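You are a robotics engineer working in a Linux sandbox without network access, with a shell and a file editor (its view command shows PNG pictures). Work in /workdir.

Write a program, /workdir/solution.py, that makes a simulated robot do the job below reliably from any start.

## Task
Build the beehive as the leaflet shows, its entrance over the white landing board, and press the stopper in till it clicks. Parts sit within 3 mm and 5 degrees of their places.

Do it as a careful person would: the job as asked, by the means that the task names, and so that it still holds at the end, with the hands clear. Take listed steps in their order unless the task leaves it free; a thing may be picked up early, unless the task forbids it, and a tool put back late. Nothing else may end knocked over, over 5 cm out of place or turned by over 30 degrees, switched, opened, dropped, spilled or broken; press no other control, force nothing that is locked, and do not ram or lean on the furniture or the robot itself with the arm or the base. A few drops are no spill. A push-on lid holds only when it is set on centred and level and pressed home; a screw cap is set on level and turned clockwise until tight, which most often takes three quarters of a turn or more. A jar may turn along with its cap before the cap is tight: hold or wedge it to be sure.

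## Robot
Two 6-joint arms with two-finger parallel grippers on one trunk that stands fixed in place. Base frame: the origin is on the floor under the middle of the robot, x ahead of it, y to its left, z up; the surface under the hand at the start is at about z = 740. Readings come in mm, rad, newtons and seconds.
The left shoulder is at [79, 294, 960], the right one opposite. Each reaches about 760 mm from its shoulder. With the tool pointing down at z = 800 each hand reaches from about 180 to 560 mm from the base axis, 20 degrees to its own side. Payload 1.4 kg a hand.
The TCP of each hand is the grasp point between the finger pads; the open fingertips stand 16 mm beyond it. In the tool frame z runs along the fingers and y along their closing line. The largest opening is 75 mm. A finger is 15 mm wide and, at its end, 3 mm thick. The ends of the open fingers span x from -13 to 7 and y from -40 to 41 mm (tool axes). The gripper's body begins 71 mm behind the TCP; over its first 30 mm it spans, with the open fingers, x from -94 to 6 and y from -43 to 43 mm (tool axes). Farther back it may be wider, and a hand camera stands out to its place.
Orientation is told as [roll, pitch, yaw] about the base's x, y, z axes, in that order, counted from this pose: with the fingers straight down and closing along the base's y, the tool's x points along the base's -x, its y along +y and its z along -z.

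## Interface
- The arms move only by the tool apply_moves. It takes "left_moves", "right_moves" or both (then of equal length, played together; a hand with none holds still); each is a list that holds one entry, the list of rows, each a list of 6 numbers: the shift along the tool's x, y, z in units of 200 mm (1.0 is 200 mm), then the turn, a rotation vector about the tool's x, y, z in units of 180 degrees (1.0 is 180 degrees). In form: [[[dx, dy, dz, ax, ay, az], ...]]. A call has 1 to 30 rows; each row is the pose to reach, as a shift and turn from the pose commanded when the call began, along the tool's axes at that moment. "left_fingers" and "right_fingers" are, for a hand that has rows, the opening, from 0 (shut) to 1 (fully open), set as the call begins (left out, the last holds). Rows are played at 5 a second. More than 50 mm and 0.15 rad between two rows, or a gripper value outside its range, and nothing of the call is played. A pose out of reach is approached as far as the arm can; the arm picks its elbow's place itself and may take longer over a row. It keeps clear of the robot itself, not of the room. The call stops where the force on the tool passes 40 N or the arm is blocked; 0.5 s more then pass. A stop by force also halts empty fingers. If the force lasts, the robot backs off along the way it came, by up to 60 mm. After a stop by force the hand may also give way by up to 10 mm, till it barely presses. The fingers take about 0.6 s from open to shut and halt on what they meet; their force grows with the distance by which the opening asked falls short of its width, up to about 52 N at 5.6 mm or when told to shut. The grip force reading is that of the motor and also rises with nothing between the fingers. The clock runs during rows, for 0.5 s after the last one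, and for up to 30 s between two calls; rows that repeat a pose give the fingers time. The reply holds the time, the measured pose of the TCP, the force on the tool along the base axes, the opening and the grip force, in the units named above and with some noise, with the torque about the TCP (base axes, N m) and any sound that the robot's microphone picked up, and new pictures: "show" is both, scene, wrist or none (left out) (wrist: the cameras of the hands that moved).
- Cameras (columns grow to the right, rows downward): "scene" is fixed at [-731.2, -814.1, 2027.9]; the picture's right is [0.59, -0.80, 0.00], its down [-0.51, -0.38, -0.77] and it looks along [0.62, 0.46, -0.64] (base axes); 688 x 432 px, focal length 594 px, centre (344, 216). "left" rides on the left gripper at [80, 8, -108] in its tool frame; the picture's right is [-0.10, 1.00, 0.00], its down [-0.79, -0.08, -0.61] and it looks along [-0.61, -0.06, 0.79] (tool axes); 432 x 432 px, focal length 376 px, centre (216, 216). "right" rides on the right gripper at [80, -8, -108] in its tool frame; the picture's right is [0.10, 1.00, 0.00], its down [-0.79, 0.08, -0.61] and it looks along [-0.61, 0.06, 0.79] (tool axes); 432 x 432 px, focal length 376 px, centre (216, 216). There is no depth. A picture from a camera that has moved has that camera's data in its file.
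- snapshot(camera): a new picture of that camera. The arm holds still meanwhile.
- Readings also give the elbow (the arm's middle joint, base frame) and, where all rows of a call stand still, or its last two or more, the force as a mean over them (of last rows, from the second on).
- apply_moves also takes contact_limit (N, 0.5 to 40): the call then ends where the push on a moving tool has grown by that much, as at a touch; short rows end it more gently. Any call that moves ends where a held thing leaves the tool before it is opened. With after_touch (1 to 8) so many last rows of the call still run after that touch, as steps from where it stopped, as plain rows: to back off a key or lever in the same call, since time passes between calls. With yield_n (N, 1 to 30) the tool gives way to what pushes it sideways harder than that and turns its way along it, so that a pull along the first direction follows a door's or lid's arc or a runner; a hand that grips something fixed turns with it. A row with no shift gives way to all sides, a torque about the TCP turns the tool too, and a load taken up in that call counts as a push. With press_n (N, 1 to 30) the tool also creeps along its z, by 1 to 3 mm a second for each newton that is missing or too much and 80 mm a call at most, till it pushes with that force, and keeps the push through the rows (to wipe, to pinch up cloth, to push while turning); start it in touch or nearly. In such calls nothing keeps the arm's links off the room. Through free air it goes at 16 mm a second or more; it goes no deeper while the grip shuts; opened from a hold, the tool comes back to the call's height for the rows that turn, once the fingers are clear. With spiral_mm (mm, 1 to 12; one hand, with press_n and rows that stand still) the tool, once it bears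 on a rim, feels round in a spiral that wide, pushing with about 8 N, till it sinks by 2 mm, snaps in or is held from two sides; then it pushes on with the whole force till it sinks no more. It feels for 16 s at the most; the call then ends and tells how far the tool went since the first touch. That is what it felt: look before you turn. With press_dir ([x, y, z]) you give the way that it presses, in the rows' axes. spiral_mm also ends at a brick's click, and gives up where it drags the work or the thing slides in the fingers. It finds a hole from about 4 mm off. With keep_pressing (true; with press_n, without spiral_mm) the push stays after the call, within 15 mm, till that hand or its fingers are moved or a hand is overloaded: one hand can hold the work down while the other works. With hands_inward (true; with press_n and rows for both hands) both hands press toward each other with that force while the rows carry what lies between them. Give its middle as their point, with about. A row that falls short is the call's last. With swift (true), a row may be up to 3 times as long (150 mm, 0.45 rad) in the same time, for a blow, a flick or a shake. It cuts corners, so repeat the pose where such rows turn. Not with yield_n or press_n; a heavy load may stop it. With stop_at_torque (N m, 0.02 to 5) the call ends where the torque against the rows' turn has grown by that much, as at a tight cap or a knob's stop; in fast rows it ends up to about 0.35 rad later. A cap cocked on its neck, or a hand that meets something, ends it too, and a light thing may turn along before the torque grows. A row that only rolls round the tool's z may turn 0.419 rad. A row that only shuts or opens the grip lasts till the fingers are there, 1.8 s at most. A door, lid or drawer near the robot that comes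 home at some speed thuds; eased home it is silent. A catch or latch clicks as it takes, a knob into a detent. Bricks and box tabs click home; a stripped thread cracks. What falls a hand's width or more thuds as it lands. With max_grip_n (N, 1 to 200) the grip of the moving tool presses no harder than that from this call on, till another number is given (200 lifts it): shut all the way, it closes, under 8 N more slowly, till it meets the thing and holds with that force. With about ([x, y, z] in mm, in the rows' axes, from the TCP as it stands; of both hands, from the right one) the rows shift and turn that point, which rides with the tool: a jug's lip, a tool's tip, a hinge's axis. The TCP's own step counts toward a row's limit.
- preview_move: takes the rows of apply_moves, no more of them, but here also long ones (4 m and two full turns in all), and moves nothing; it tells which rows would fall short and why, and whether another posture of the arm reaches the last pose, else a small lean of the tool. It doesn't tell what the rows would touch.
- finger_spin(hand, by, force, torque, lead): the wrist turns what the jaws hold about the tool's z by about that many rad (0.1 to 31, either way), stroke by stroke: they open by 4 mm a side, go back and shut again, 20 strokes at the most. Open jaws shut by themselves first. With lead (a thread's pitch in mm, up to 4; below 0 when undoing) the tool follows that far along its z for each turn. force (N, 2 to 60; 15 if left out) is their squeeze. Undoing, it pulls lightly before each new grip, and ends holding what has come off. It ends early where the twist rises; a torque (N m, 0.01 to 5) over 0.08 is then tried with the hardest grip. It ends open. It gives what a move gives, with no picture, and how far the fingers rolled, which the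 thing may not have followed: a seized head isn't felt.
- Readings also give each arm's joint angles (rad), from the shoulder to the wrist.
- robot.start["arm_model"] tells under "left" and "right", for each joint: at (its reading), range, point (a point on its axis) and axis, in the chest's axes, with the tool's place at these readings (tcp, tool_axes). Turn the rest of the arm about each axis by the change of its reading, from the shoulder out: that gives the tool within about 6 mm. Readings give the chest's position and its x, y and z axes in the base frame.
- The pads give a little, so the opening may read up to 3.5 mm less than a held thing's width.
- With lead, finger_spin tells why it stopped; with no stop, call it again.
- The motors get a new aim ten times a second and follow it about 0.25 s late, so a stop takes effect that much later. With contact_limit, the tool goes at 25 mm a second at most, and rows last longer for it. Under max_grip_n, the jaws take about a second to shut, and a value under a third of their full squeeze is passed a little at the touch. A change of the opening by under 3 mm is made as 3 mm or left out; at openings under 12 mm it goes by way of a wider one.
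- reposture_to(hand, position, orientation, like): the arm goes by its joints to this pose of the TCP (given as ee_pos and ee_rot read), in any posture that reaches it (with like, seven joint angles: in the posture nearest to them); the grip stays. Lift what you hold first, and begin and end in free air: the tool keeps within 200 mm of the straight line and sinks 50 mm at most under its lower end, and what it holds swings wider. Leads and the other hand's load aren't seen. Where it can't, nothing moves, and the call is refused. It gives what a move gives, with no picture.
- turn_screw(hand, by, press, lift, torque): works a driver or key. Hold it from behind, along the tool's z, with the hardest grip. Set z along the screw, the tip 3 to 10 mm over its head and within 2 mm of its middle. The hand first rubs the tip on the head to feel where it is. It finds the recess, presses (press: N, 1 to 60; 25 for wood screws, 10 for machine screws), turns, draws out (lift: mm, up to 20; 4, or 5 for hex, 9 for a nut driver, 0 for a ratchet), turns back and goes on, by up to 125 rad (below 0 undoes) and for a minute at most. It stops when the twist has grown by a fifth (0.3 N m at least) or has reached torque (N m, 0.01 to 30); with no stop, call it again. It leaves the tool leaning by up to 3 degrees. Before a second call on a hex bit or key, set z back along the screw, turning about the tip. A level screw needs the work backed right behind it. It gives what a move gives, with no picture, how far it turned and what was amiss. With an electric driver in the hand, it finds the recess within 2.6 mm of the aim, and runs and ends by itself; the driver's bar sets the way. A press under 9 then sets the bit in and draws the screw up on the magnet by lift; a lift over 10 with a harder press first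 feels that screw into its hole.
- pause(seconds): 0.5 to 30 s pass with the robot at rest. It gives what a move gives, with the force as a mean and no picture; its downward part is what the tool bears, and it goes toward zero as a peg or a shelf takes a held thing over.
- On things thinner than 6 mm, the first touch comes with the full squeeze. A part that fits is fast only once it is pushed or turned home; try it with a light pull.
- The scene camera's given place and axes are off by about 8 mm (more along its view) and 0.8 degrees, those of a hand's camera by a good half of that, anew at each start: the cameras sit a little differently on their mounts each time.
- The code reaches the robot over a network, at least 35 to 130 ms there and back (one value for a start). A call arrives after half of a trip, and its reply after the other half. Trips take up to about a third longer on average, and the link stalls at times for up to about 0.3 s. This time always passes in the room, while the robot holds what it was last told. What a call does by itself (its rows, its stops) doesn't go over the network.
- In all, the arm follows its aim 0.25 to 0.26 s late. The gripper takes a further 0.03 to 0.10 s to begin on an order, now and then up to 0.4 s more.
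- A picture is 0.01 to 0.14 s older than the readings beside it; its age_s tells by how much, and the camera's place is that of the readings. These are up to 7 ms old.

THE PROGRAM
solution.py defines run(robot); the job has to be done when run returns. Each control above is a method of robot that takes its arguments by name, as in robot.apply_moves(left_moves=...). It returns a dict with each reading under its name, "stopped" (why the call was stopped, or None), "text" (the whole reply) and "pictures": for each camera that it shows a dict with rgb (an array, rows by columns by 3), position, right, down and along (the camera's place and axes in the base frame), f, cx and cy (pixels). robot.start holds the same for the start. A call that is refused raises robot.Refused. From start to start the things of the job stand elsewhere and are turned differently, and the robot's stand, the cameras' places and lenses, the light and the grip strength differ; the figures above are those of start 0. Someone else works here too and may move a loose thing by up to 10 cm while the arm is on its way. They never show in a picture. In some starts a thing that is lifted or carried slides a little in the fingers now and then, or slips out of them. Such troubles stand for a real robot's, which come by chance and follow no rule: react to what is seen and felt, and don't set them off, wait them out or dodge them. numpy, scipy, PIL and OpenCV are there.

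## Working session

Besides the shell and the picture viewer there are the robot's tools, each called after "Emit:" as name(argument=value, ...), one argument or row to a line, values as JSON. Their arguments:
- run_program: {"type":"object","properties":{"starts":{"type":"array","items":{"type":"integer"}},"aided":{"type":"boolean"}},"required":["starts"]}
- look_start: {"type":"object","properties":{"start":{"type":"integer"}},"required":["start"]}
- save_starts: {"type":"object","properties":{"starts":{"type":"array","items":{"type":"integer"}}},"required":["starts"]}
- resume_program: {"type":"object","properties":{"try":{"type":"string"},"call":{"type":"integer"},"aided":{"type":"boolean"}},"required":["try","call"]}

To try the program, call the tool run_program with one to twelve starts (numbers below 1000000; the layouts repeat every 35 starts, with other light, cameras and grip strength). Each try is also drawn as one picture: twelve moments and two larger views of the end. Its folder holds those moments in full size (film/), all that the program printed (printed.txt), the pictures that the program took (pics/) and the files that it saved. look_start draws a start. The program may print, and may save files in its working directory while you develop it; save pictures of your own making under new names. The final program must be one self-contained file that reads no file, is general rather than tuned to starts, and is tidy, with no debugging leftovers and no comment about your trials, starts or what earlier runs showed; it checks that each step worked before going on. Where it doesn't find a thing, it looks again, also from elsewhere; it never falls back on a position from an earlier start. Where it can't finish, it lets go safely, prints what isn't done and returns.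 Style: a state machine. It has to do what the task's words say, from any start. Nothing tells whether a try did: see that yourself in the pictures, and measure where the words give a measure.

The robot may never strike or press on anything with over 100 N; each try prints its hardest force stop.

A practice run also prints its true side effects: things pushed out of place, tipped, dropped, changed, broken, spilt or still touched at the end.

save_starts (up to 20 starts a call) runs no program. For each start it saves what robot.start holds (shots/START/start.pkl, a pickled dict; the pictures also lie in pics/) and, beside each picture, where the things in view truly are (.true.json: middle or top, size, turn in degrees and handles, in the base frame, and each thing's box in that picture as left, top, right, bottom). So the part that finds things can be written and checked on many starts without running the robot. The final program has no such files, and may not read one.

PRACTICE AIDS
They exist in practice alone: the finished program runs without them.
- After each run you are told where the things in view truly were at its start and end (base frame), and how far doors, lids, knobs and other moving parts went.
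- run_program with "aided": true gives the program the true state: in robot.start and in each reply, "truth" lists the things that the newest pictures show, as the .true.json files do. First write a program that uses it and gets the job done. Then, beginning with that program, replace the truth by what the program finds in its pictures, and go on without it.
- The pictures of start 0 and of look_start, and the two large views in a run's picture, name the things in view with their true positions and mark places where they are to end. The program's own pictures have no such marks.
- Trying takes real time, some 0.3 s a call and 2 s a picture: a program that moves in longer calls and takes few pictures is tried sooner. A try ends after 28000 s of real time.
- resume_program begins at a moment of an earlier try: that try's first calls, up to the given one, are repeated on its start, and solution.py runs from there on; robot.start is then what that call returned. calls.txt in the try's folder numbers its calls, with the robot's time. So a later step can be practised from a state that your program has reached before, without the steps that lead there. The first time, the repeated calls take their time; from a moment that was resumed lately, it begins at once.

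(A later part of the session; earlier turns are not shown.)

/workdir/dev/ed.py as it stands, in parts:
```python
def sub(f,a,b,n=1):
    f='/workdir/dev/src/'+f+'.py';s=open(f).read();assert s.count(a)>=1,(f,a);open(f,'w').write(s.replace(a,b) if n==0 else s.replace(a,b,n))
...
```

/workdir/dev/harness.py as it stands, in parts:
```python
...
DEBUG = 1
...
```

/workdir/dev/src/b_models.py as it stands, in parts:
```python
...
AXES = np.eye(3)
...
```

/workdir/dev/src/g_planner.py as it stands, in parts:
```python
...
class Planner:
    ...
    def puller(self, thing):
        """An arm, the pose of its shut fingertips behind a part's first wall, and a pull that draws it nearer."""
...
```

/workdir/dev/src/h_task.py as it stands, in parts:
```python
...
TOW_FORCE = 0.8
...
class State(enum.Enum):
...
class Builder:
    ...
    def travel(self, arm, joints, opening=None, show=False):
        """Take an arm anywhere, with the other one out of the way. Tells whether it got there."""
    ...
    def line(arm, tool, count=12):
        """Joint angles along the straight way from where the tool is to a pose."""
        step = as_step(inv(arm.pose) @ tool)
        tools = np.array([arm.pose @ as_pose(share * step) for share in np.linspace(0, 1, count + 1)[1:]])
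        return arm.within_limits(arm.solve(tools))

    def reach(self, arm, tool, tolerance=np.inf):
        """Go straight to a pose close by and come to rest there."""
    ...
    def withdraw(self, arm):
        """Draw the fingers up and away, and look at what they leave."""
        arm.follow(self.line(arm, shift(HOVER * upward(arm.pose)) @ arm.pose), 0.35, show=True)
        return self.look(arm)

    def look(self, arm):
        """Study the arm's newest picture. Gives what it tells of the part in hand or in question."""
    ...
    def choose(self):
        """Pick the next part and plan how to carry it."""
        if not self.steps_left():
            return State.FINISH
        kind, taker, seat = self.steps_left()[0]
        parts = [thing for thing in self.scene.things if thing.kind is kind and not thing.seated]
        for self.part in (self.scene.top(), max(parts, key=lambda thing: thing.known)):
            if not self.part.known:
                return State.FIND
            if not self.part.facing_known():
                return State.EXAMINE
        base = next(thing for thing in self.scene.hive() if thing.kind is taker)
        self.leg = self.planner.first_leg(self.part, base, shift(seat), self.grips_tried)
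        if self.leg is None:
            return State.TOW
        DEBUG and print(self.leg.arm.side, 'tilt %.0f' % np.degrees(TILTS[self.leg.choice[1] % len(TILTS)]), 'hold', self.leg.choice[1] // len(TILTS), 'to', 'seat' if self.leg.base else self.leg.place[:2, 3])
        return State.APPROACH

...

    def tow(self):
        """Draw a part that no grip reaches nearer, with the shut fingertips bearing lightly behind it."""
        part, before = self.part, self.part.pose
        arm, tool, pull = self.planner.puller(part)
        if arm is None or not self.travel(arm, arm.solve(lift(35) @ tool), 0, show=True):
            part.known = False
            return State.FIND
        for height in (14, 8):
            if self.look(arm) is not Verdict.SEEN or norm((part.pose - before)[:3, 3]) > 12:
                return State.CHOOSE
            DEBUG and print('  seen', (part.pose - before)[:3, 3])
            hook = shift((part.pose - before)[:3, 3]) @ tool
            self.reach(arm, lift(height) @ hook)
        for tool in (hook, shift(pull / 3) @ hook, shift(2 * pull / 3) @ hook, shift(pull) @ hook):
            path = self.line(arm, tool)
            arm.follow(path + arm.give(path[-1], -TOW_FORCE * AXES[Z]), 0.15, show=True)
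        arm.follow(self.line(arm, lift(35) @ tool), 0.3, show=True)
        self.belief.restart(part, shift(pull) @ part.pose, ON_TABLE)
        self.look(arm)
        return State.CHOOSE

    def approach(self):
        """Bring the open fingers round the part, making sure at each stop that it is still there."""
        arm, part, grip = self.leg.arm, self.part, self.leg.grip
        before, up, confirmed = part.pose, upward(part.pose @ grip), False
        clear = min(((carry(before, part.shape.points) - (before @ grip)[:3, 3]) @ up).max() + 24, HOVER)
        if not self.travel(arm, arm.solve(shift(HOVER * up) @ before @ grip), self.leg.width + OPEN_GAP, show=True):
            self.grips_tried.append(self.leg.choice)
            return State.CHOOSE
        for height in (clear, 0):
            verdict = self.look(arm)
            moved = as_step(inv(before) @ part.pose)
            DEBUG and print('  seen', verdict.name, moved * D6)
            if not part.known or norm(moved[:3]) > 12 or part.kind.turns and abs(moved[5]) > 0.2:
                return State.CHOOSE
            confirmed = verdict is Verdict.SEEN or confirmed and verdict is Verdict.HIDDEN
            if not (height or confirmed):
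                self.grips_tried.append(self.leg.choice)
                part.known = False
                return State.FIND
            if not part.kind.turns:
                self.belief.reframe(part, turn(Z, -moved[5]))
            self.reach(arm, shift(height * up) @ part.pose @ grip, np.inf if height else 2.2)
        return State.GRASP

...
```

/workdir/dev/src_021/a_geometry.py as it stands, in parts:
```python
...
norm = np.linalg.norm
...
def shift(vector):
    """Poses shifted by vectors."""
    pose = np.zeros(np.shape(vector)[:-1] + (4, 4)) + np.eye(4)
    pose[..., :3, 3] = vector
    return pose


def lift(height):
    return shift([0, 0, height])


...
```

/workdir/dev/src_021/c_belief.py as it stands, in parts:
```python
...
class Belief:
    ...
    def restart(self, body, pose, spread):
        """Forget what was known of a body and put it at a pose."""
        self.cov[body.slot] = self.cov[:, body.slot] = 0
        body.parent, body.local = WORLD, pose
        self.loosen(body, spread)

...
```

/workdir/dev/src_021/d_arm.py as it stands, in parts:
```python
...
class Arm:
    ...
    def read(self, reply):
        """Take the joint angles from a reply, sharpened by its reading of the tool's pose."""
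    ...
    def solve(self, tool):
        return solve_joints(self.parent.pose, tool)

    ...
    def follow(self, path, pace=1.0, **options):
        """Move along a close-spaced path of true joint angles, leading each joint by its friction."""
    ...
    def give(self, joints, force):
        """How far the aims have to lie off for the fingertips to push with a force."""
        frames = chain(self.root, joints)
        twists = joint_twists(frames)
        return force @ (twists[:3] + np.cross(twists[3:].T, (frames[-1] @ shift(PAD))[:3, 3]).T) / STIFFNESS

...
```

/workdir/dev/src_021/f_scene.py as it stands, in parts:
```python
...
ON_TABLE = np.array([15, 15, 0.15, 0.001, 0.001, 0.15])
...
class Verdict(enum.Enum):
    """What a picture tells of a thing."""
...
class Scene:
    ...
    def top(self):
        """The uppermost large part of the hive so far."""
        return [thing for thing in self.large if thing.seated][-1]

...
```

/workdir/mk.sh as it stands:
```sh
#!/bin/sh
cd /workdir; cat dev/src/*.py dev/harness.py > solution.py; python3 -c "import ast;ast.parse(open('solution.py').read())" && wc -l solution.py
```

```bash
cd /workdir; cat dev/src/f_scene.py
```

```text
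# ---------------------------------------------------------------- the scene

ON_TABLE = np.array([15, 15, 0.15, 0.001, 0.001, 0.15])
ANYHOW = np.array([15, 15, 12, 0.12, 0.12, 0.15])
FIT_FREEDOM = np.diag(np.square([1, 1, 1, 0.015, 0.015, 0.015]))
GOOD_FIT, SURPRISE = 0.5, 30.0
# How a part may slide between the pads: steps of the tool's frame there.
SLIDE_SPREAD = np.array([3, 0.2, 4, 0.005, 0.12, 0.005])
SLIDES = np.array([(x, 0, z, 0, pitch, 0) for x in range(-8, 9) for z in range(-5, 13)
                   for pitch in rad(np.arange(-24, 25, 1.5))])


def least_share(distance, vague):
    """How much of a thing's outline has to be in view to measure it."""
    return max(0.4 * vague, min((distance - 200) / 300, 0.6))


class Verdict(enum.Enum):
    """What a picture tells of a thing."""
    SEEN = enum.auto()
    HIDDEN = enum.auto()        # too little of it is in view
    AMISS = enum.auto()         # the little that is in view doesn't fit
    GONE = enum.auto()


class Thing(Body):
    """A thing of the scene. It lies on the table, rides in a hand or sits in the hive."""

    def __init__(self, belief, kind):
        super().__init__(belief, None, np.eye(4), np.zeros(6))
        self.kind, self.shape = kind, kind.shape
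        self.known = self.seated = self.fallen = False
        self.votes = np.zeros(4)

    def toppled(self):
        return self.kind.core is not None and lean(self.pose) > 0.6

    def facing_known(self):
        """Whether its marks have told its quarter turns apart."""
        return not self.kind.spots or self.votes[0] - self.votes[1::self.kind.turns].max() > 1.2


class View(Picture):
    """The newest picture of an arm's camera, with the state of the arm at that moment."""

    def __init__(self, arm):
        super().__init__(arm.reply["pictures"][arm.side])
        self.arm, self.camera = arm, arm.camera
        self.motors, self.sense, self.opening = arm.motors, arm.sense, arm.opening
        self.verdicts = {}

    def recall(self):
        self.arm.sense = self.sense
        self.arm.arrive(self.motors)

    def before(self, pose):
        return inv(self.camera.pose) @ pose

    def on_level(self, pixels, height):
        """Where the rays through pixels meet a level plane."""
        pose = self.camera.pose
        rays = self.rays(pixels) @ pose[:3, :3].T
        return pose[:3, 3] + rays * (height - pose[Z, 3]) / np.minimum(rays[..., Z:], -0.01)

    def agreement(self, shape, pose, paint, free):
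        """How much more of its paint lies on a shape than round it."""
        cover = self.silhouette(shape.hulls, pose)
        inner, outer = cover * free, (cv2.dilate(cover, np.ones((15, 15))) - cv2.dilate(cover, np.ones((5, 5)))) * free
        return (paint * inner).sum() / (inner.sum() + 20) - (paint * outer).sum() / (outer.sum() + 20)


class Scene:
    """What is known of the things on the table, kept up to date from the hands' pictures."""

    def __init__(self, robot):
        self.belief = Belief()
        self.arms = [Arm(robot, side, self.belief) for side in ("left", "right")]
        self.things = [Thing(self.belief, kind) for kind in (
            FLOOR, NEST, BROOD, HONEY, ROOF, LEAFLET, JAR, JAR, HOLDER, DIVIDER, SPOUT, CUP, CUP, STOPPER)]
        self.floor, self.large, self.leaflet, self.small = (
            self.things[0], self.things[:5], self.things[5], self.things[6:])
        self.floor.seated = True
        self.table_tint = {}

    def known(self):
        return [thing for thing in self.things if thing.known or thing.parent is not WORLD]

    def hive(self):
        return [thing for thing in self.things if thing.seated]

    def top(self):
        """The uppermost large part of the hive so far."""
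        return [thing for thing in self.large if thing.seated][-1]

    def other(self, arm):
        return self.arms[arm is self.arms[0]]

    def calibrate(self, arm, views):
        """Learn the table's colour in an arm's camera, and where the fingertips lie before it."""
        self.table_tint[arm] = np.median([view.tint[:150] for view in views], axis=(0, 1, 2))
        for sides in ((-1, 1), (0,)):
            alike = [view for view in views if (view.opening > 30) == (len(sides) == 2)]
            half = np.mean([view.opening for view in alike]) / 2 + FINGERTIP[Y]
            tips = np.array([(FINGERTIP[X], side * half, FINGERTIP[Z]) for side in sides])
            pixels, pose = find_fingertips(alike, len(sides)), inv(arm.camera.local)
            miss = (pixels - alike[0].project(carry(pose, tips))).ravel()
            slope = alike[0].slopes(pose, np.repeat(tips, 2, axis=0), np.tile(np.eye(2), (len(sides), 1)))
            doubt = slope @ self.belief.doubt(arm.camera, arm) @ slope.T + 4 * np.eye(len(miss))
            if miss @ np.linalg.solve(doubt, miss) < SURPRISE:
                self.belief.absorb(arm.camera, arm, pose, slope.T @ slope / 2, slope.T @ miss / 2)

    def observe(self, arm, wanted=()):
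        """Study the picture that an arm has just taken, and search it for the wanted things."""
        view = View(arm)
        self.mask_hands(view)
        things = [thing for thing in self.things if thing is not self.leaflet and (thing.known or thing in wanted)]
        self.study(view, things)
        return view

    def mask_hands(self, view):
        other = self.other(view.arm)
        view.block(hand_solids(view.opening), inv(view.camera.local), 4)
        centres, radii = arm_spheres(other.frames)
        view.block([centre + cuboid([-radius] * 3, [radius] * 3) for centre, radius in zip(centres, radii)],
                   view.before(np.eye(4)), 2)
        view.block(hand_solids(other.opening), view.before(other.pose), 6)

    def occluders(self, view, thing, but=()):
        poses = [(other.shape, view.before(other.pose)) for other in self.known() if other not in (thing, *but)]
        return ([(shape, pose) for shape, pose in poses if norm(pose[:2, 3]) < pose[Z, 3] + 2 * shape.radius()]
                + [(TRUNK, view.before(np.eye(4)))])

    def uncovered(self, view, thing, but=()):
        """The pixels that no hand and no other known thing covers."""
        cover = np.float32(view.blocked)
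        for shape, pose in self.occluders(view, thing, but):
            cover += view.silhouette(shape.solids(), pose)
        return cv2.dilate(cover, np.ones((3, 3))) == 0

    def study(self, view, things, strictness=0.0):
        """Update things from a view, and note in the view what it tells of each."""
        DEBUG > 1 and print('view', view.arm.side, view.arm.pose[:3, 3].round())
        for thing in sorted(things, key=lambda thing: (not thing.known, thing in self.small and thing.parent is not view.arm,
                                                       norm(view.before(thing.pose)[:3, 3]))):
            if view.verdicts.get(thing) is Verdict.SEEN:
                continue
            verdict = self.track(view, thing) if thing in self.known() else Verdict.GONE
            missing = verdict is Verdict.GONE or verdict is not Verdict.SEEN and not thing.known
            if missing and (thing is self.top() or thing.parent is WORLD and not thing.seated):
                thing.known = False
                verdict = Verdict.SEEN if self.discover(view, thing, strictness) else Verdict.GONE
            if verdict is Verdict.SEEN:
                thing.known = True
                self.tell_facing(view, thing)
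            view.verdicts[thing] = verdict

    def track(self, view, thing):
        """Measure a thing near its expected pose."""
        shape, pose, others = thing.shape, view.before(thing.pose), self.occluders(view, thing)
        points = view.outline(shape, pose, others)[0]
        if len(points) < 14:
            return Verdict.HIDDEN
        if thing.parent is view.arm:
            return self.track_in_hand(view, thing, others)
        doubt = self.belief.doubt(view.camera, thing)
        slope = view.slopes(pose, np.repeat(points, 2, axis=0), np.tile(np.eye(2), (len(points), 1)))
        blur = np.sqrt(((slope @ doubt) * slope).sum(1).mean())
        share = len(points) / len(view.outline(shape, pose)[0])
        distance = carry(pose, points)[:, Z].mean()
        vague = blur * distance / view.focal > 3
        if share < least_share(distance, vague):
            return Verdict.HIDDEN
        sighting = Sighting(pose)
        if blur < 6 or not vague:
            sighting = view.fit(shape, pose, 4 * doubt + FIT_FREEDOM, others, 2 + 2 * blur)
        if sighting.quality < GOOD_FIT + 0.15:
            paint = view.paint(thing.kind.colour, self.table_tint[view.arm])
            offset, _ = view.match(shape, pose, int(min(20 + 3 * blur, 120)), paint)
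            moved = doubt + np.diag(np.square(ON_TABLE * [1, 1, 1, 1, 1, 0])) / 9 * (not vague)
            second = view.fit(shape, view.shifted(pose, points.mean(0), moved, offset), 4 * doubt + 9 * FIT_FREEDOM, others)
            if (second.quality > sighting.quality + 0.08 and second.count > 0.6 * len(points)
                    and view.agreement(shape, second.pose, paint, self.uncovered(view, thing)) > 0.2):
                sighting = second
        DEBUG > 1 and print('   track', thing.kind.name, 'blur %.1f share %.2f q %.2f n %d' % (blur, share, sighting.quality, sighting.count), round(self.surprise(view, thing, sighting)) if sighting.count else '')
        if sighting.quality < GOOD_FIT:
            return Verdict.GONE if share > 0.45 and sighting.quality < 0.4 else Verdict.AMISS
        if self.surprise(view, thing, sighting) > SURPRISE:
            if share < 0.2 or sighting.quality < GOOD_FIT + 0.15:
                return Verdict.AMISS
            if norm(carry(sighting.pose, points) - carry(pose, points), axis=1).mean() > 3:
                self.unsettle(thing)
        self.believe(view, thing, sighting)
        return Verdict.SEEN

    def track_in_hand(self, view, thing, others):
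        """Measure a held part, which may have slid between the pads."""
        shape, pose, pads = thing.shape, view.before(thing.pose), view.arm.pose @ shift(PAD)
        self.belief.loosen(thing, SLIDE_SPREAD / 12, pads)
        doubt = 4 * self.belief.doubt(view.camera, thing) + FIT_FREEDOM
        sighting = view.fit(shape, pose, doubt, others, 3)
        slide = adjoint(inv(thing.pose) @ pads) * SLIDE_SPREAD
        trials = view.before(pads) @ shift(SLIDES[:, :3]) @ turn(Y, SLIDES[:, 4]) @ inv(pads) @ thing.pose
        ranks, sizes = view.rank(shape, pose, trials), SLIDES / SLIDE_SPREAD
        ranks *= 1 - 0.01 * (sizes ** 2).sum(1)
        needed = sighting.quality + 0.05
        for _ in range(5):
            best = ranks.argmax()
            ranks[norm(sizes - sizes[best], axis=1) < 0.6] = 0
            other = view.fit(shape, trials[best], doubt + slide @ slide.T, others, 2)
            if other.quality > needed and other.count > 0.6 * sighting.count:
                sighting, needed = other, other.quality
        DEBUG > 1 and print('   held', thing.kind.name, 'q %.2f n %d' % (sighting.quality, sighting.count), round(self.surprise(view, thing, sighting)) if sighting.count else '', as_step(inv(view.before(pads)) @ sighting.pose @ inv(thing.pose) @ pads) * D6)
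        if sighting.quality < GOOD_FIT:
            return Verdict.AMISS
        if self.surprise(view, thing, sighting) > 12:
            self.belief.loosen(thing, SLIDE_SPREAD, pads)
        self.believe(view, thing, sighting)
        return Verdict.SEEN

    def believe(self, view, thing, sighting):
        """Take in a sighting, the less the more it surprises."""
        trust = min(1, 12 / (self.surprise(view, thing, sighting) + 1))
        self.belief.absorb(view.camera, thing, sighting.pose, trust * sighting.info, trust * sighting.pull)

    def surprise(self, view, thing, sighting):
        """The squared distance, in standard deviations, between a sighting and what was expected."""
        prior = inv(self.belief.doubt(view.camera, thing) + 0.01 * FIT_FREEDOM)
        gap = as_step(inv(view.before(thing.pose)) @ sighting.pose)
        step = np.linalg.solve(prior + sighting.info, sighting.info @ gap + sighting.pull)
        return step @ prior @ step + (step - gap) @ sighting.info @ (step - gap)

    def unsettle(self, thing):
        """Allow for a thing having moved since it was last seen."""
        if thing.parent is WORLD:
            self.belief.loosen(thing, [8, 8, 0, 0, 0, 0.1])
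        else:
            self.belief.loosen(thing, [2, 2, 2, 0.04, 0.04, 0.04])
        if isinstance(thing.parent, Thing):
            self.unsettle(self.floor)

    def take(self, arm, thing, grip):
        """The fingers have shut on a thing: it rides with them, drawn flat between their pads."""
        self.belief.rehang(thing, arm)
        self.belief.loosen(thing, [1.0, 3.0, 1.0, 0.04, 0.02, 0.04], arm.pose @ shift(PAD))
        closing, pad = grip[:3, Y], grip[:3, 3]
        level = np.cross(closing, AXES[Z])
        slopes = np.array([np.r_[closing, np.cross(pad, closing)] / 0.6, np.r_[0, 0, 0, level] / 0.015,
                           np.r_[0, 0, 0, AXES[Z]] / 0.01 * bool(thing.kind.turns)])
        self.belief.absorb(arm, thing, inv(grip), slopes.T @ slopes, np.zeros(6))
        arm.load = thing

    def discover(self, view, thing, strictness):
        """Look for a thing anywhere in a view, beginning with the patches of its colour."""
        root = self.floor if thing.seated else thing
        memory, finds = (root.local, self.belief.cov.copy()), []
        free = self.uncovered(view, thing, self.hive() * thing.seated)
        paint = view.paint(thing.kind.colour, self.table_tint[view.arm]) * free
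        _, _, stats, centres = cv2.connectedComponentsWithStats(np.uint8(cv2.GaussianBlur(paint, (0, 0), 2.5) > 0.3))
        patches = np.argsort(-stats[1:, cv2.CC_STAT_AREA])[:10] + 1
        for (stances, spread), patch in itertools.product(self.ways_to_lie(thing), patches):
            self.lay_down(view, thing, centres[patch], stances[0], spread * [1, 1, 1, 1, 1, 0])
            area = view.silhouette(thing.shape.hulls, view.before(thing.pose)).sum() + 1
            if not (in_work_area(thing.pose[:3, 3]) and 0.2 < stats[patch, cv2.CC_STAT_AREA] / area < 2.2):
                continue
            trials = self.likely_poses(view, thing, stances, paint, int(0.5 * area ** 0.5) + 4)
            closer = view.project(carry(trials[0][0], thing.shape.bounds()).mean(0))
            if norm(closer - centres[patch]) > 10:
                self.lay_down(view, thing, closer, stances[0], spread * [1, 1, 1, 1, 1, 0])
                trials = trials[:2] + self.likely_poses(view, thing, stances, paint, int(0.2 * area ** 0.5) + 4)
            for pose, stance in trials:
                merit, sighting = self.verify(view, thing, pose, stance, spread, paint, free, strictness)
                if merit:
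                    finds.append((merit - 0.1 * (spread is ANYHOW), sighting, stance, spread))
        if not finds:
            root.local, self.belief.cov = memory
            return False
        _, sighting, stance, spread = max(finds, key=lambda find: find[0])
        self.lay_like(view, thing, sighting.pose, stance, spread)
        self.belief.absorb(view.camera, thing, sighting.pose, sighting.info, sighting.pull)
        if thing is root:
            thing.votes = np.zeros(4)
        return True

    def ways_to_lie(self, thing):
        """Groups of poses about the vertical through the origin in which a thing may lie, each with its doubt."""
        kind = thing.kind

        def turned(level, stances, count):
            return np.array([lift(level) @ turn(Z, rad(10 * step)) @ stance
                             for stance in stances for step in range(count)])

        upright = turned(TABLE, [kind.stance(0)], 36 // kind.turns if kind.turns else 1)
        if thing.seated and thing is not self.floor:
            return [(turned(thing.pose[Z, 3], [turn(Z, heading(thing.pose) - rad(40))], 9), ON_TABLE)]
        if not thing.fallen:
            return [(upright, ON_TABLE)]
        if kind.core is None:
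            leaning = [kind.stance(0)] + [kind.stance(16, axis) for axis in rad(np.arange(0, 360, 45))]
            return [(upright, ON_TABLE)] + [(turned(level, leaning, len(upright)), ANYHOW)
                                            for level in {TABLE, max(TABLE, round(thing.pose[Z, 3], -1))}]
        lying = [turned(TABLE, [kind.stance(rest)], 36 if kind.turns or rest % 180 else 1) for rest in kind.rests]
        return [(stances, ON_TABLE) for stances in lying]

    def lay_down(self, view, thing, pixel, stance, spread):
        """Start a thing afresh in a stance, with its middle at a pixel; the hive goes with a seated one."""
        middle = carry(stance, thing.shape.bounds()).mean(0)
        pose, root = shift(view.on_level(pixel, middle[Z]) - middle) @ stance, self.floor if thing.seated else thing
        self.belief.restart(root, pose @ inv(thing.pose) @ root.pose, spread)

    def lay_like(self, view, thing, seen, stance, spread):
        """Start a thing afresh in a stance, placed and turned like a pose before the camera."""
        self.lay_down(view, thing, view.project(carry(seen, thing.shape.bounds()).mean(0)),
                      turn(Z, heading(view.camera.pose @ seen @ inv(stance))) @ stance, spread)

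    def likely_poses(self, view, thing, stances, paint, reach):
        """The few stances and distances in which a thing that lies in the first stance matches the picture best."""
        middle, trials = thing.shape.bounds().mean(0), []
        pose, doubt = view.before(thing.pose), self.belief.doubt(view.camera, thing)
        step = 2 * (thing.pose[Z, :3] @ doubt[:3, :3] @ thing.pose[Z, :3]) ** 0.5
        for deeper in (-step, 0, step) if step * reach > pose[Z, 3] else (0,):
            placed = view.shifted(pose, middle, doubt, [0, 0, deeper])
            trials += [(*view.match(thing.shape, placed @ inv(stances[0]) @ stance, reach, paint), placed, stance)
                       for stance in stances]
        return [(view.shifted(placed, middle, doubt, offset) @ inv(stances[0]) @ stance, stance)
                for offset, _, placed, stance in sorted(trials, key=lambda trial: -trial[1])[:4 + len(trials) // 100]]

    def verify(self, view, thing, pose, stance, spread, paint, free, strictness):
        """Fit a thing from a likely pose. Gives the merit of that find, 0 if it isn't the thing, and the fit."""
        shape = thing.shape
        self.lay_like(view, thing, pose, stance, spread)
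        doubt, others = self.belief.doubt(view.camera, thing), self.occluders(view, thing)
        widest = 2.5 + view.silhouette(shape.hulls, pose).sum() ** 0.5 / 30
        sighting = view.fit(shape, pose, doubt, others, widest)
        for widest, needless in ((widest, 0.7), (widest, 0.6), (4, 1)):
            if 0.3 < sighting.quality < needless:
                sighting = view.fit(shape, sighting.pose, doubt, others, widest)
        share = sighting.count / (len(view.outline(shape, sighting.pose)[0]) + 1)
        agreement = view.agreement(shape, sighting.pose, paint, free)
        self.lay_like(view, thing, sighting.pose, stance, spread)
        DEBUG > 1 and print('     try', thing.kind.name, thing.pose[:3, 3].round(), 'lean %.0f' % np.degrees(lean(thing.pose)), 'q %.2f n %d share %.2f agree %.2f' % (sighting.quality, sighting.count, share, agreement), round(self.surprise(view, thing, sighting)) if sighting.count else '')
        found = (sighting.quality > 0.58 + strictness and share > 0.5 + strictness and agreement > 0.25
                 and self.surprise(view, thing, sighting) < SURPRISE)
        return found * (sighting.quality + 0.3 * agreement), sighting

    def tell_facing(self, view, thing):
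        """Weigh the quarter turns of a loose square thing by the marks in view."""
        if not thing.kind.spots or thing.parent is not WORLD or thing.seated and thing is not self.top():
            return
        others = self.occluders(view, thing)
        for quarter in range(4):
            pose = view.before(thing.pose @ turn(Z, quarter * np.pi / 2))
            for spot in thing.kind.spots:
                hidden = thing.shape.hides(inv(pose)[:3, 3], spot[1:], 0.5).any()
                if not hidden and view.shows(carry(pose, spot), others).all():
                    thing.votes[quarter] += view.stands_out(spot, pose)
        DEBUG > 1 and print('   votes', thing.kind.name, thing.votes)
        quarter = int(thing.votes.argmax())
        self.belief.reframe(thing, turn(Z, quarter * np.pi / 2))
        thing.votes = np.roll(thing.votes, -quarter)

    def find_leaflet(self, views):
        """Find the line where the white sheet stands on the table."""
        rims = []
        for view in views:
            view.recall()
            white = view.paint(LEAFLET.colour, self.table_tint[view.arm]) * self.uncovered(view, self.leaflet) > 0.5
            white = cv2.morphologyEx(np.uint8(white), cv2.MORPH_OPEN, np.ones((3, 3)))
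            rims += [view.on_level(rim[:, 0], TABLE)[:, :2]
                     for rim in cv2.findContours(white, cv2.RETR_EXTERNAL, cv2.CHAIN_APPROX_NONE)[0]
                     if cv2.contourArea(cv2.convexHull(rim)) > 4000]
        points = np.vstack(rims + [np.zeros((0, 2))])
        points = points[in_work_area(points)]
        trials = []
        for yaw in rad(np.arange(-135, -45, 0.5)) if len(points) else ():
            across, behind = (points @ turn(Z, yaw)[:2, :2]).T
            front = np.percentile(behind, 3)
            foot = across[abs(behind - front) < 5]
            trials.append((len(foot), turn(Z, yaw) @ shift([np.percentile(foot, [0.5, 99.5]).mean(), front, TABLE])))
        if trials:
            pose = max(trials, key=lambda trial: trial[0])[1]
            self.belief.restart(self.leaflet, pose @ turn(X, -LEAFLET_LEAN), np.zeros(6))
            self.leaflet.known = True

    def digest_survey(self, views):
        """Work through the survey's pictures: large things first, as they show the arms' errors best."""
        for arm in self.arms:
            self.calibrate(arm, [view for view in views if view.arm is arm])
        for view in views:
            view.recall()
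            self.mask_hands(view)
        for things, strictness in ((self.large, 0.15), (self.large, 0.0), (self.small, 0.15), (self.small, 0.0)):
            if things is self.small and not self.leaflet.known:
                self.find_leaflet(views)
            for view in views:
                view.recall()
                self.study(view, things, strictness)

DEBUG = False
```

```bash
cd /workdir/dev; : > stop.txt; cat ed.py; python3 - <<'E'
import re
p='src/h_task.py'; s=open(p).read()
a=s.index('    def tow(self):'); b=s.index('    def approach(self):')
s=s[:a]+'''    def tow(self):
        """Draw a part that no grip reaches nearer, with the shut fingertips bearing lightly behind it."""
        part = self.part
        for _ in range(2):
            before, (arm, tool, pull) = part.pose, self.planner.puller(part)
            if arm is None or not self.travel(arm, arm.solve(lift(25) @ tool), 0, show=True):
                part.known = False
                return State.FIND
            if self.look(arm) is not Verdict.SEEN:
                return State.CHOOSE
        DEBUG and print('  seen', (part.pose - before)[:3, 3])
        hook = shift((part.pose - before)[:3, 3]) @ tool
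        self.reach(arm, lift(8) @ hook)
        if self.look(arm) is Verdict.GONE or norm((part.pose - before)[:3, 3]) > 12:
            self.withdraw(arm)
            return State.CHOOSE
        hook = shift((part.pose - before)[:3, 3]) @ tool
        for tool in (hook, shift(pull / 3) @ hook, shift(2 * pull / 3) @ hook, shift(pull) @ hook):
            path = self.line(arm, tool)
            arm.follow(path + arm.give(path[-1], -TOW_FORCE * AXES[Z]), 0.15, show=True)
        arm.follow(self.line(arm, lift(35) @ tool), 0.3, show=True)
        self.belief.restart(part, shift(pull) @ part.pose, ON_TABLE)
        part.fallen = part.kind.core is not None
        self.look(arm)
        return State.CHOOSE

'''+s[b:]
s=s.replace('''        for self.part in (self.scene.top(), max(parts, key=lambda thing: thing.known)):''','''        for self.part in (self.scene.top(), max(parts, key=lambda thing: (thing.known, thing is self.part))):''')
open(p,'w').write(s)
E
cd ..; ./mk.sh; grep -n "APPROACH\|CHOOSE" runs/021_start21/out.txt | tail -8; grep -n "CHOOSE" runs/021_start26/out.txt | head -4;  grep -n "#" runs/021_start7/out.txt | head -12
```

```text
def sub(f,a,b,n=1):
    f='/workdir/dev/src/'+f+'.py';s=open(f).read();assert s.count(a)>=1,(f,a);open(f,'w').write(s.replace(a,b) if n==0 else s.replace(a,b,n))
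def between(f,a,b,new):
    f='/workdir/dev/src/'+f+'.py';s=open(f).read();i=s.index(a);j=s.index(b,i) if b else len(s);open(f,'w').write(s[:i]+new+s[j:])
2206 solution.py
171:CHOOSE #157 t=415 
173:APPROACH #157 t=415 blue honey box
191:CHOOSE #175 t=462 
193:CHOOSE #178 t=473 
195:CHOOSE #179 t=476 
197:CHOOSE #180 t=480 
199:CHOOSE #181 t=483 
201:CHOOSE #182 t=486 
2:CHOOSE #16 t=27 
4:CHOOSE #17 t=53 
24:CHOOSE #33 t=87 
26:CHOOSE #36 t=100 
1:SURVEY #0 t=0 
2:CHOOSE #16 t=27 
3:EXAMINE #16 t=27 
4:CHOOSE #19 t=54 
5:EXAMINE #19 t=54 
6:CHOOSE #22 t=64 
8:APPROACH #22 t=64 yellow nest box
11:GRASP #27 t=74 
14:PARK #29 t=78 
15:CARRY #29 t=78 
17:PARK #29 t=78 
18:CARRY #29 t=78 
```

Emit:
resume_program(
  try="021_start21",
  call=175,
  aided=true,
)

```text
start 21: the program ran to its end; ended at 723 s after 125 calls; force stops 0; side effects: yd hive cup2 on the floor; picture: runs/029_start21/film.png
truly, at the start (base frame, mm): hive floor middle [462.0, 112.0, 759.0], turned -91.0 degrees; yellow nest box middle [337.0, 314.0, 770.0], turned 157.0 degrees; entrance spout middle [468.0, -371.0, 753.0], turned 172.0 degrees; brood divider middle [346.0, -140.0, 752.0], turned -9.0 degrees; green brood box middle [540.0, 292.0, 770.0], turned -92.0 degrees; blue honey box middle [514.0, 580.0, 763.0], turned 20.0 degrees; feeder cup middle [249.0, 71.0, 753.0], turned 20.0 degrees; feeder cup middle [788.0, -148.0, 753.0], turned -38.0 degrees; red hive roof middle [545.0, -123.0, 758.0], turned -86.0 degrees; vent stopper middle [417.0, -234.0, 753.0], turned 12.0 degrees; stopper holder middle [470.0, -295.0, 748.0], turned -90.0 degrees
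truly, at the end (base frame, mm): hive floor middle [462.0, 112.0, 759.0], turned -91.0 degrees; yellow nest box middle [477.0, 112.0, 798.0], turned -91.0 degrees; entrance spout middle [406.0, 113.0, 791.0], turned -91.0 degrees; green brood box middle [477.0, 112.0, 848.0], turned -91.0 degrees; blue honey box middle [477.0, 112.0, 891.0], turned -91.0 degrees; feeder cup middle [476.0, 136.0, 887.0], turned 38.0 degrees; feeder cup middle [252.0, -213.0, 12.0], turned 49.0 degrees; red hive roof middle [545.0, -123.0, 758.0], turned -86.0 degrees; vent stopper middle [417.0, -234.0, 753.0], turned 12.0 degrees; stopper holder middle [470.0, -295.0, 748.0], turned -90.0 degrees
Not done: vent stopper is not in its place.
real 313 cpu 15 sim 723.3 calls 301 pics 186
```

```bash
cd /workdir; cut -c1-200 runs/029_start21/out.txt | head -90
```

```text
resumed /workdir/runs/021_start21 175 0.9
CHECK #175 t=462 
  check ['S'] [-0.7  0.2 -0.   0.  -0.  -0.3] | true [0. 0. 0.] yaw 0 tilt 0
CHOOSE #175 t=462 
TOW #175 t=462 
  puller cost 3.1 tilt 72 [   6.8   94.9  -59.6 -106.6    4.7  -83.7] [-56.1 -41.8  -0. ] [3.9 0.8 0. ]
  tight path -9.8 room 2.4 True
  puller cost 2.6 tilt 74 [   6.9   96.1  -60.  -109.3    4.7  -83.9] [-39.2  -8.1  -0. ] [6.9 1.4 0. ]
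  seen [-0.6  0.1  0. ]
   ELSEWHERE call 183 feeder cup [783.0, -150.0, 756.0] -37.0 10 was [[789.0, -148.0, 754.0]]
   ELSEWHERE call 184 feeder cup [775.0, -153.0, 758.0] -41.0 39 was [[783.0, -150.0, 756.0]]
   ELSEWHERE call 185 feeder cup [757.0, -159.0, 760.0] -54.0 79 was [[775.0, -153.0, 758.0]]
   ELSEWHERE call 186 feeder cup [760.0, -158.0, 805.0] -54.0 81 was [[757.0, -159.0, 760.0]]
CHOOSE #186 t=487 
  plan cost 3.6 left tilt 18 hold 0 to seat
APPROACH #186 t=487 feeder cup
   ELSEWHERE call 187 feeder cup [224.0, -432.0, 967.0] 34.0 18 was [[760.0, -158.0, 805.0]]
  seen SEEN [-0.1 -0.  -0.  -0.   0.  -0. ]
  seen SEEN [-0.1 -0.1 -0.  -0.   0.  -0. ]
GRASP #193 t=504 
  off grip SEEN [ 1.9 -0.2  1.3  0.   0.1 -0.4]
  in hand SEEN 26.6 [-1.1 -0.1  0.9  0.2  0.5  0.2]
CARRY #195 t=507 
  carried True [0. 0. 0.] SEEN ['H', 'H', 'S', 'S'] [-0.  -0.1 -0.  -0.1 -0.  -0. ]
  allows margin 0.49 room 1.0
ALIGN #196 t=512 
   NOTE call 198 heard: thud, thud
  align  S S [ 1.7  1.4  8.   0.   0.4 -0. ] +- [0.2 0.6 0.4] | true [2.4 3.2 8.1] yaw -51 tilt 1
  allows margin 0.49 room 0.7
INSERT #198 t=516 
  mouth [-1.7 -0.3  0.   0.2 -0.2  0. ] | true [-1.2  0.7  1.1] yaw -51 tilt 1
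  home [-0.5 -1.2 -0.  -0.5 -0.3 -0. ] | true [-1.2  0.7  1.1] yaw -51 tilt 1
RELEASE #200 t=522 
CHECK #203 t=527 
  check ['S'] [-0.6 -1.   0.2 -0.2 -0.3 -0. ] | true [-1.2  0.7  0.1] yaw -51 tilt 0
CHOOSE #203 t=527 
FIND #203 t=527 
CHOOSE #222 t=566 
FIND #222 t=566 
CHOOSE #241 t=604 
FIND #241 t=604 
CHOOSE #260 t=641 
FIND #260 t=641 
CHOOSE #279 t=681 
FIND #279 t=681 
CHOOSE #298 t=719 
FIND #298 t=719 
Not done: feeder cup is not in its place.
Not done: red hive roof is not in its place.
Not done: vent stopper is not in its place.
real 313 cpu 15 sim 723.3 calls 301 pics 186
```

```bash
cd /workdir/dev; cat t_far.py | head -30; python3 t_far.py 029_start21 180 187 2>&1 | tail -10
```

```text
from env import *
run=sys.argv[1];L=load(run);ims=[];labs=[];a,b=int(sys.argv[2]),int(sys.argv[3]);name=sys.argv[4] if len(sys.argv)>4 else 'cup'
for i in range(a,min(b+1,len(L))):
    n,k,r=L[i]
    if 'right_moves' in k:
        print(i,r['right_ee_pos'],r['right_ft_force'],r['right_grip_width'],[(t['centre'],t['tilt']) for t in r.get('truth') or [] if name in t['name'] and t['centre'][0]>500])
        if 'right' in r['pictures']: ims.append(cv2.resize(r['pictures']['right']['rgb'][90:290,120:320],None,fx=1.5,fy=1.5,interpolation=cv2.INTER_CUBIC));labs.append(str(i))
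mont(ims[-8:],4,'m',labs[-8:])
180 [788.3, -151.2, 779.3] [-7.5, -0.2, 4.1] 0.0 [([788.0, -148.0, 753.0], 0)]
181 [789.0, -151.4, 775.6] [-2.9, -0.1, 1.7] 0.0 [([788.0, -148.0, 753.0], 0)]
182 [786.7, -154.2, 769.6] [1.7, 1.1, 2.4] 0.0 [([789.0, -148.0, 754.0], 2)]
183 [774.1, -159.0, 771.0] [8.3, 0.9, -4.8] 0.0 [([783.0, -150.0, 756.0], 10)]
184 [759.3, -162.7, 767.7] [7.7, 0.3, -3.8] 0.0 [([775.0, -153.0, 758.0], 39)]
185 [745.6, -165.1, 762.9] [7.8, 1.0, -5.3] 0.0 [([757.0, -159.0, 760.0], 79)]
186 [748.1, -164.5, 807.8] [9.1, 1.9, -6.7] 0.0 [([760.0, -158.0, 805.0], 81)]
187 [225.1, -430.1, 984.8] [3.0, 0.3, -2.0] 0.0 []
```

View /workdir/pics/m.png

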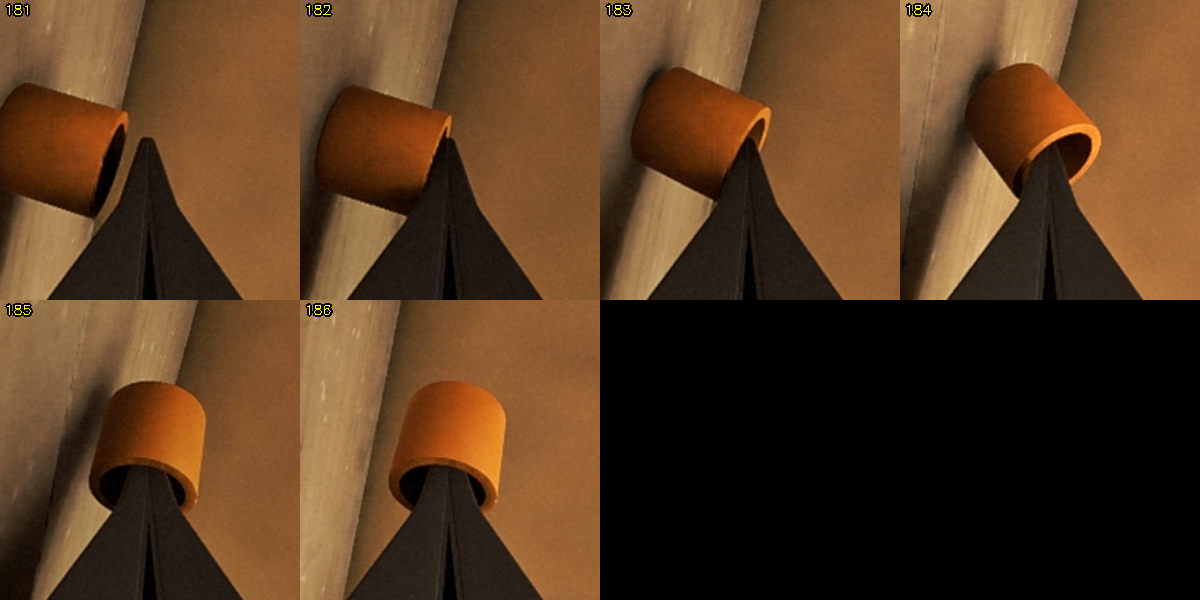

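```bash
cd /workdir/dev; python3 - <<'E'
from ed import *
sub('h_task','''        arm.follow(self.line(arm, lift(35) @ tool), 0.3, show=True)
        self.belief.restart(part, shift(pull) @ part.pose, ON_TABLE)
        part.fallen = part.kind.core is not None
        self.look(arm)
        return State.CHOOSE
''','''        arm.follow(self.line(arm, tool @ shift([0, 0, -35])), 0.2)
        self.belief.restart(part, shift(pull) @ part.pose, ON_TABLE)
        part.fallen = part.kind.core is not None
        self.withdraw(arm)
        return State.CHOOSE
''')
E
cd ..; ./mk.sh
```

```text
2206 solution.py
```

Emit:
resume_program(
  try="021_start21",
  call=175,
  aided=true,
)

```text
start 21: the program ran to its end; ended at 759 s after 121 calls; force stops 0; side effects: none; picture: runs/030_start21/film.png
truly, at the start (base frame, mm): hive floor middle [462.0, 112.0, 759.0], turned -91.0 degrees; yellow nest box middle [337.0, 314.0, 770.0], turned 157.0 degrees; entrance spout middle [468.0, -371.0, 753.0], turned 172.0 degrees; brood divider middle [346.0, -140.0, 752.0], turned -9.0 degrees; green brood box middle [540.0, 292.0, 770.0], turned -92.0 degrees; blue honey box middle [514.0, 580.0, 763.0], turned 20.0 degrees; feeder cup middle [249.0, 71.0, 753.0], turned 20.0 degrees; feeder cup middle [788.0, -148.0, 753.0], turned -38.0 degrees; red hive roof middle [545.0, -123.0, 758.0], turned -86.0 degrees; vent stopper middle [417.0, -234.0, 753.0], turned 12.0 degrees; stopper holder middle [470.0, -295.0, 748.0], turned -90.0 degrees
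truly, at the end (base frame, mm): hive floor middle [462.0, 112.0, 759.0], turned -91.0 degrees; yellow nest box middle [477.0, 112.0, 798.0], turned -91.0 degrees; entrance spout middle [406.0, 113.0, 791.0], turned -90.0 degrees; green brood box middle [477.0, 112.0, 848.0], turned -91.0 degrees; blue honey box middle [476.0, 113.0, 891.0], turned -91.0 degrees; red hive roof middle [476.0, 112.0, 922.0], turned -91.0 degrees; vent stopper middle [476.0, 112.0, 924.0], turned 50.0 degrees; stopper holder middle [470.0, -295.0, 748.0], turned -90.0 degrees
FINISH #294 t=755 
real 454 cpu 29 sim 758.9 calls 297 pics 160
```

```bash
cd /workdir; cut -c1-200 runs/030_start21/out.txt | grep -v "^  allows\|^  mouth\|^  home" | head -120
```

```text
resumed /workdir/runs/021_start21 175 0.9
CHECK #175 t=462 
  check ['S'] [-0.7  0.2 -0.   0.  -0.  -0.3] | true [0. 0. 0.] yaw 0 tilt 0
CHOOSE #175 t=462 
TOW #175 t=462 
  puller cost 3.1 tilt 72 [   6.8   94.9  -59.6 -106.6    4.7  -83.7] [-56.1 -41.8  -0. ] [3.9 0.8 0. ]
  tight path -9.8 room 2.4 True
  puller cost 2.6 tilt 74 [   6.9   96.1  -60.  -109.3    4.7  -83.9] [-39.2  -8.1  -0. ] [6.9 1.4 0. ]
  seen [-0.6  0.1  0. ]
   ELSEWHERE call 183 feeder cup [784.0, -148.0, 755.0] -37.0 7 was [[789.0, -148.0, 754.0]]
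   ELSEWHERE call 184 feeder cup [776.0, -151.0, 758.0] -41.0 36 was [[784.0, -148.0, 755.0]]
   ELSEWHERE call 185 feeder cup [758.0, -157.0, 760.0] -53.0 79 was [[776.0, -151.0, 758.0]]
   ELSEWHERE call 186 feeder cup [727.0, -162.0, 781.0] -53.0 81 was [[758.0, -157.0, 760.0]]
   ELSEWHERE call 187 feeder cup [659.0, -212.0, 765.0] -36.0 58 was [[727.0, -162.0, 781.0]]
CHOOSE #187 t=488 
  plan cost 16.8 right tilt 22 hold 1 to [286.8 -36.7]
APPROACH #187 t=488 feeder cup
  tight path -9.8 room 7.4 True
   ELSEWHERE call 188 feeder cup [642.0, -231.0, 754.0] -45.0 90 was [[659.0, -212.0, 765.0]]
  seen SEEN [-17.6  -0.    8.8   0.  -86.6  -0. ]
CHOOSE #188 t=499 
  plan cost 6.2 right tilt -8 hold 4 to [ 255. -100.]
APPROACH #188 t=499 feeder cup
  seen SEEN [ 2.1 -0.1 -0.5  0.  -0.2 -0. ]
  seen SEEN [ 2.1 -0.2 -0.9  0.  -0.2  0. ]
GRASP #195 t=524 
  off grip SEEN [-0.8  1.9 -1.1 -0.1 -0.  -0.4]
  in hand SEEN 26.3 [-0.   0.2  0.1 -0.2  0.   0.4]
CARRY #197 t=527 
  tight path -11.4 room 5.6 True
ALIGN #199 t=534 
  align  S None [-2.1 -1.3  6.8 -0.3 -0.3 -0. ] +- [1.6 1.7 1. ] 
INSERT #201 t=538 
RELEASE #202 t=541 
CHOOSE #205 t=546 
  plan cost 3.6 left tilt 18 hold 0 to seat
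APPROACH #205 t=546 feeder cup
  tight path -5.3 room 9.7 True
  seen SEEN [-0.1 -0.  -0.  -0.   0.  -0. ]
  seen SEEN [-0.2 -0.  -0.  -0.   0.  -0. ]
GRASP #212 t=562 
  off grip SEEN [ 0.1 -0.9 -1.   0.1  0.   0.1]
  in hand SEEN 26.6 [-0.9 -0.2  0.8  0.2  0.6  0.5]
CARRY #214 t=565 
  carried True [0. 0. 0.] SEEN ['H', 'H', 'S', 'S'] [-0.  -0.1  0.  -0.1 -0.  -0.1]
ALIGN #215 t=570 
  align  S S [ 2.   0.6 10.2 -0.5  0.1  0. ] +- [0.2 0.6 0.4] | true [ 2.8  1.9 11.1] yaw -50 tilt 1
INSERT #217 t=574 
RELEASE #219 t=580 
CHECK #222 t=585 
  check ['S'] [ 0.4 -0.9  0.1 -0.2 -0.1 -0. ] | true [ 0.5 -0.3  0.1] yaw -50 tilt 0
CHOOSE #222 t=585 
FIND #222 t=585 
CHOOSE #223 t=589 
  plan cost 3.6 left tilt 18 hold 0 to seat
APPROACH #223 t=589 feeder cup
  seen SEEN [-0.4 -0.1 -0.  -0.  -0.   2.7]
  seen SEEN [-0.4 -0.2 -0.  -0.  -0.  -0.7]
GRASP #229 t=603 
  off grip SEEN [ 1.  -0.6  0.6 -0.   0.1  0.1]
  in hand SEEN 27.0 [-0.1 -0.1  0.4  0.5  0.1  0.6]
CARRY #231 t=606 
  carried True [0. 0. 0.] SEEN ['H', 'H', 'H', 'S'] [ 0.  0.  0. -0. -0. -0.]
ALIGN #232 t=611 
  align  S S [ 0.8  3.2 10.6 -0.3 -0.  -0. ] +- [0.2 0.5 0.4] | true [ 0.3  4.  11.1] yaw -62 tilt 1
  align  S S [ 0.6 -0.4 11.5 -0.   0.   0. ] +- [0.2 0.4 0.4] | true [ 0.4  1.  12.1] yaw -62 tilt 1
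INSERT #235 t=617 
RELEASE #237 t=623 
CHECK #240 t=628 
  check ['S'] [ 0.4 -1.6  0.2 -0.8 -0.3 -0. ] | true [-0.6 -0.   0.1] yaw -62 tilt 0
CHOOSE #240 t=628 
  plan cost 7.2 left tilt 42 hold 1 to seat
APPROACH #240 t=628 red hive roof
  seen SEEN [ 0.   0.1  0.   0.  -0.   0. ]
  seen SEEN [ 0.   0.3  0.1 -0.   0.  -0. ]
GRASP #245 t=640 
  off grip SEEN [ 2.1 -0.3 -0.2 -0.2  0.3  0.2]
  in hand SEEN 17.8 [ 0.3 -0.3 -0.6  0.5  0.1 -0.2]
CARRY #247 t=644 
  carried True [-100.  -173.2  -45. ] SEEN ['H', 'H', 'H', 'S'] [ 0.1  0.   0.   0.  -0.   0. ]
ALIGN #249 t=650 
  align  S H [-0.4 -1.5 15.3 -0.1 -0.2 -0.2] +- [0.8 0.9 0.9] | true [ 0.1 -3.  15. ] yaw 0 tilt 0
INSERT #251 t=654 
ALIGN #252 t=658 
  align  S H [-0.9 -1.6 15.5 -0.   0.2 -0.2] +- [0.8 1.  0.9] | true [ 0.1 -3.  15. ] yaw 0 tilt 0
INSERT #254 t=662 
ALIGN #255 t=666 
  align  S H [-0.6 -0.4 14.3  0.4 -0.1  0. ] +- [0.8 1.  0.9] | true [ 0. -2. 14.] yaw 0 tilt 0
INSERT #257 t=670 
RELEASE #259 t=676 
CHECK #262 t=682 
  check ['S'] [ 0.4  3.1 -0.3  0.5 -0.2  0.2] | true [-1. -0.  0.] yaw 0 tilt 0
CHOOSE #262 t=682 
  plan cost 6.0 left tilt 42 hold 0 to seat
APPROACH #262 t=682 vent stopper
  seen SEEN [ 0.2  0.1  0.  -0.  -0.  -0.1]
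  seen SEEN [ 0.4  0.   0.  -0.  -0.  -0.1]
GRASP #269 t=699 
  off grip SEEN [ 1.  -0.6  1.5 -0.  -0.1  0.1]
  in hand SEEN 24.4 [ 0.3 -0.1 -0.3  0.4  0.1  0.2]
CARRY #271 t=702 
  carried True [0. 0. 0.] SEEN ['H', 'H', 'H', 'H', 'S'] [-0.2  0.1  0.   0.1 -0.   0.1]
ALIGN #272 t=709 
  align  S S [ 0.3  0.2 16.2  0.2 -0.1  0. ] +- [0.4 0.7 0.2] | true [-0.   1.4 16. ] yaw -40 tilt 0
INSERT #274 t=713 
ALIGN #275 t=716 
  align  S S [ 1.8  0.5 17.2  0.1 -0.2  0. ] +- [0.4 0.6 0.2] | true [ 1.4  1.4 17. ] yaw -39 tilt 1
INSERT #277 t=720 
RELEASE #279 t=727 
CHECK #282 t=732 
  check ['S'] [ 0.1 -0.2  1.6 -0.2 -0.4 -0. ] | true [-0.  0.  1.] yaw -40 tilt 0
PRESS #282 t=732 
  pusher left tilt 22
  press 14 [ 3.3  0.9  3.  -0.3  0.4  0.1] [-3.9, 1.3, 10.2]
   NOTE call 291 heard: snap
  press 20 [ 4.   0.3  4.3 -0.3  0.8 -0. ] [0.8, -0.2, 17.5]
CHECK #294 t=755 
  check ['S'] [ 0.   0.4  1.3 -0.2 -0.6 -0. ] | true [-0.  0.  0.] yaw -39 tilt 0
CHOOSE #294 t=755 
FINISH #294 t=755 
```

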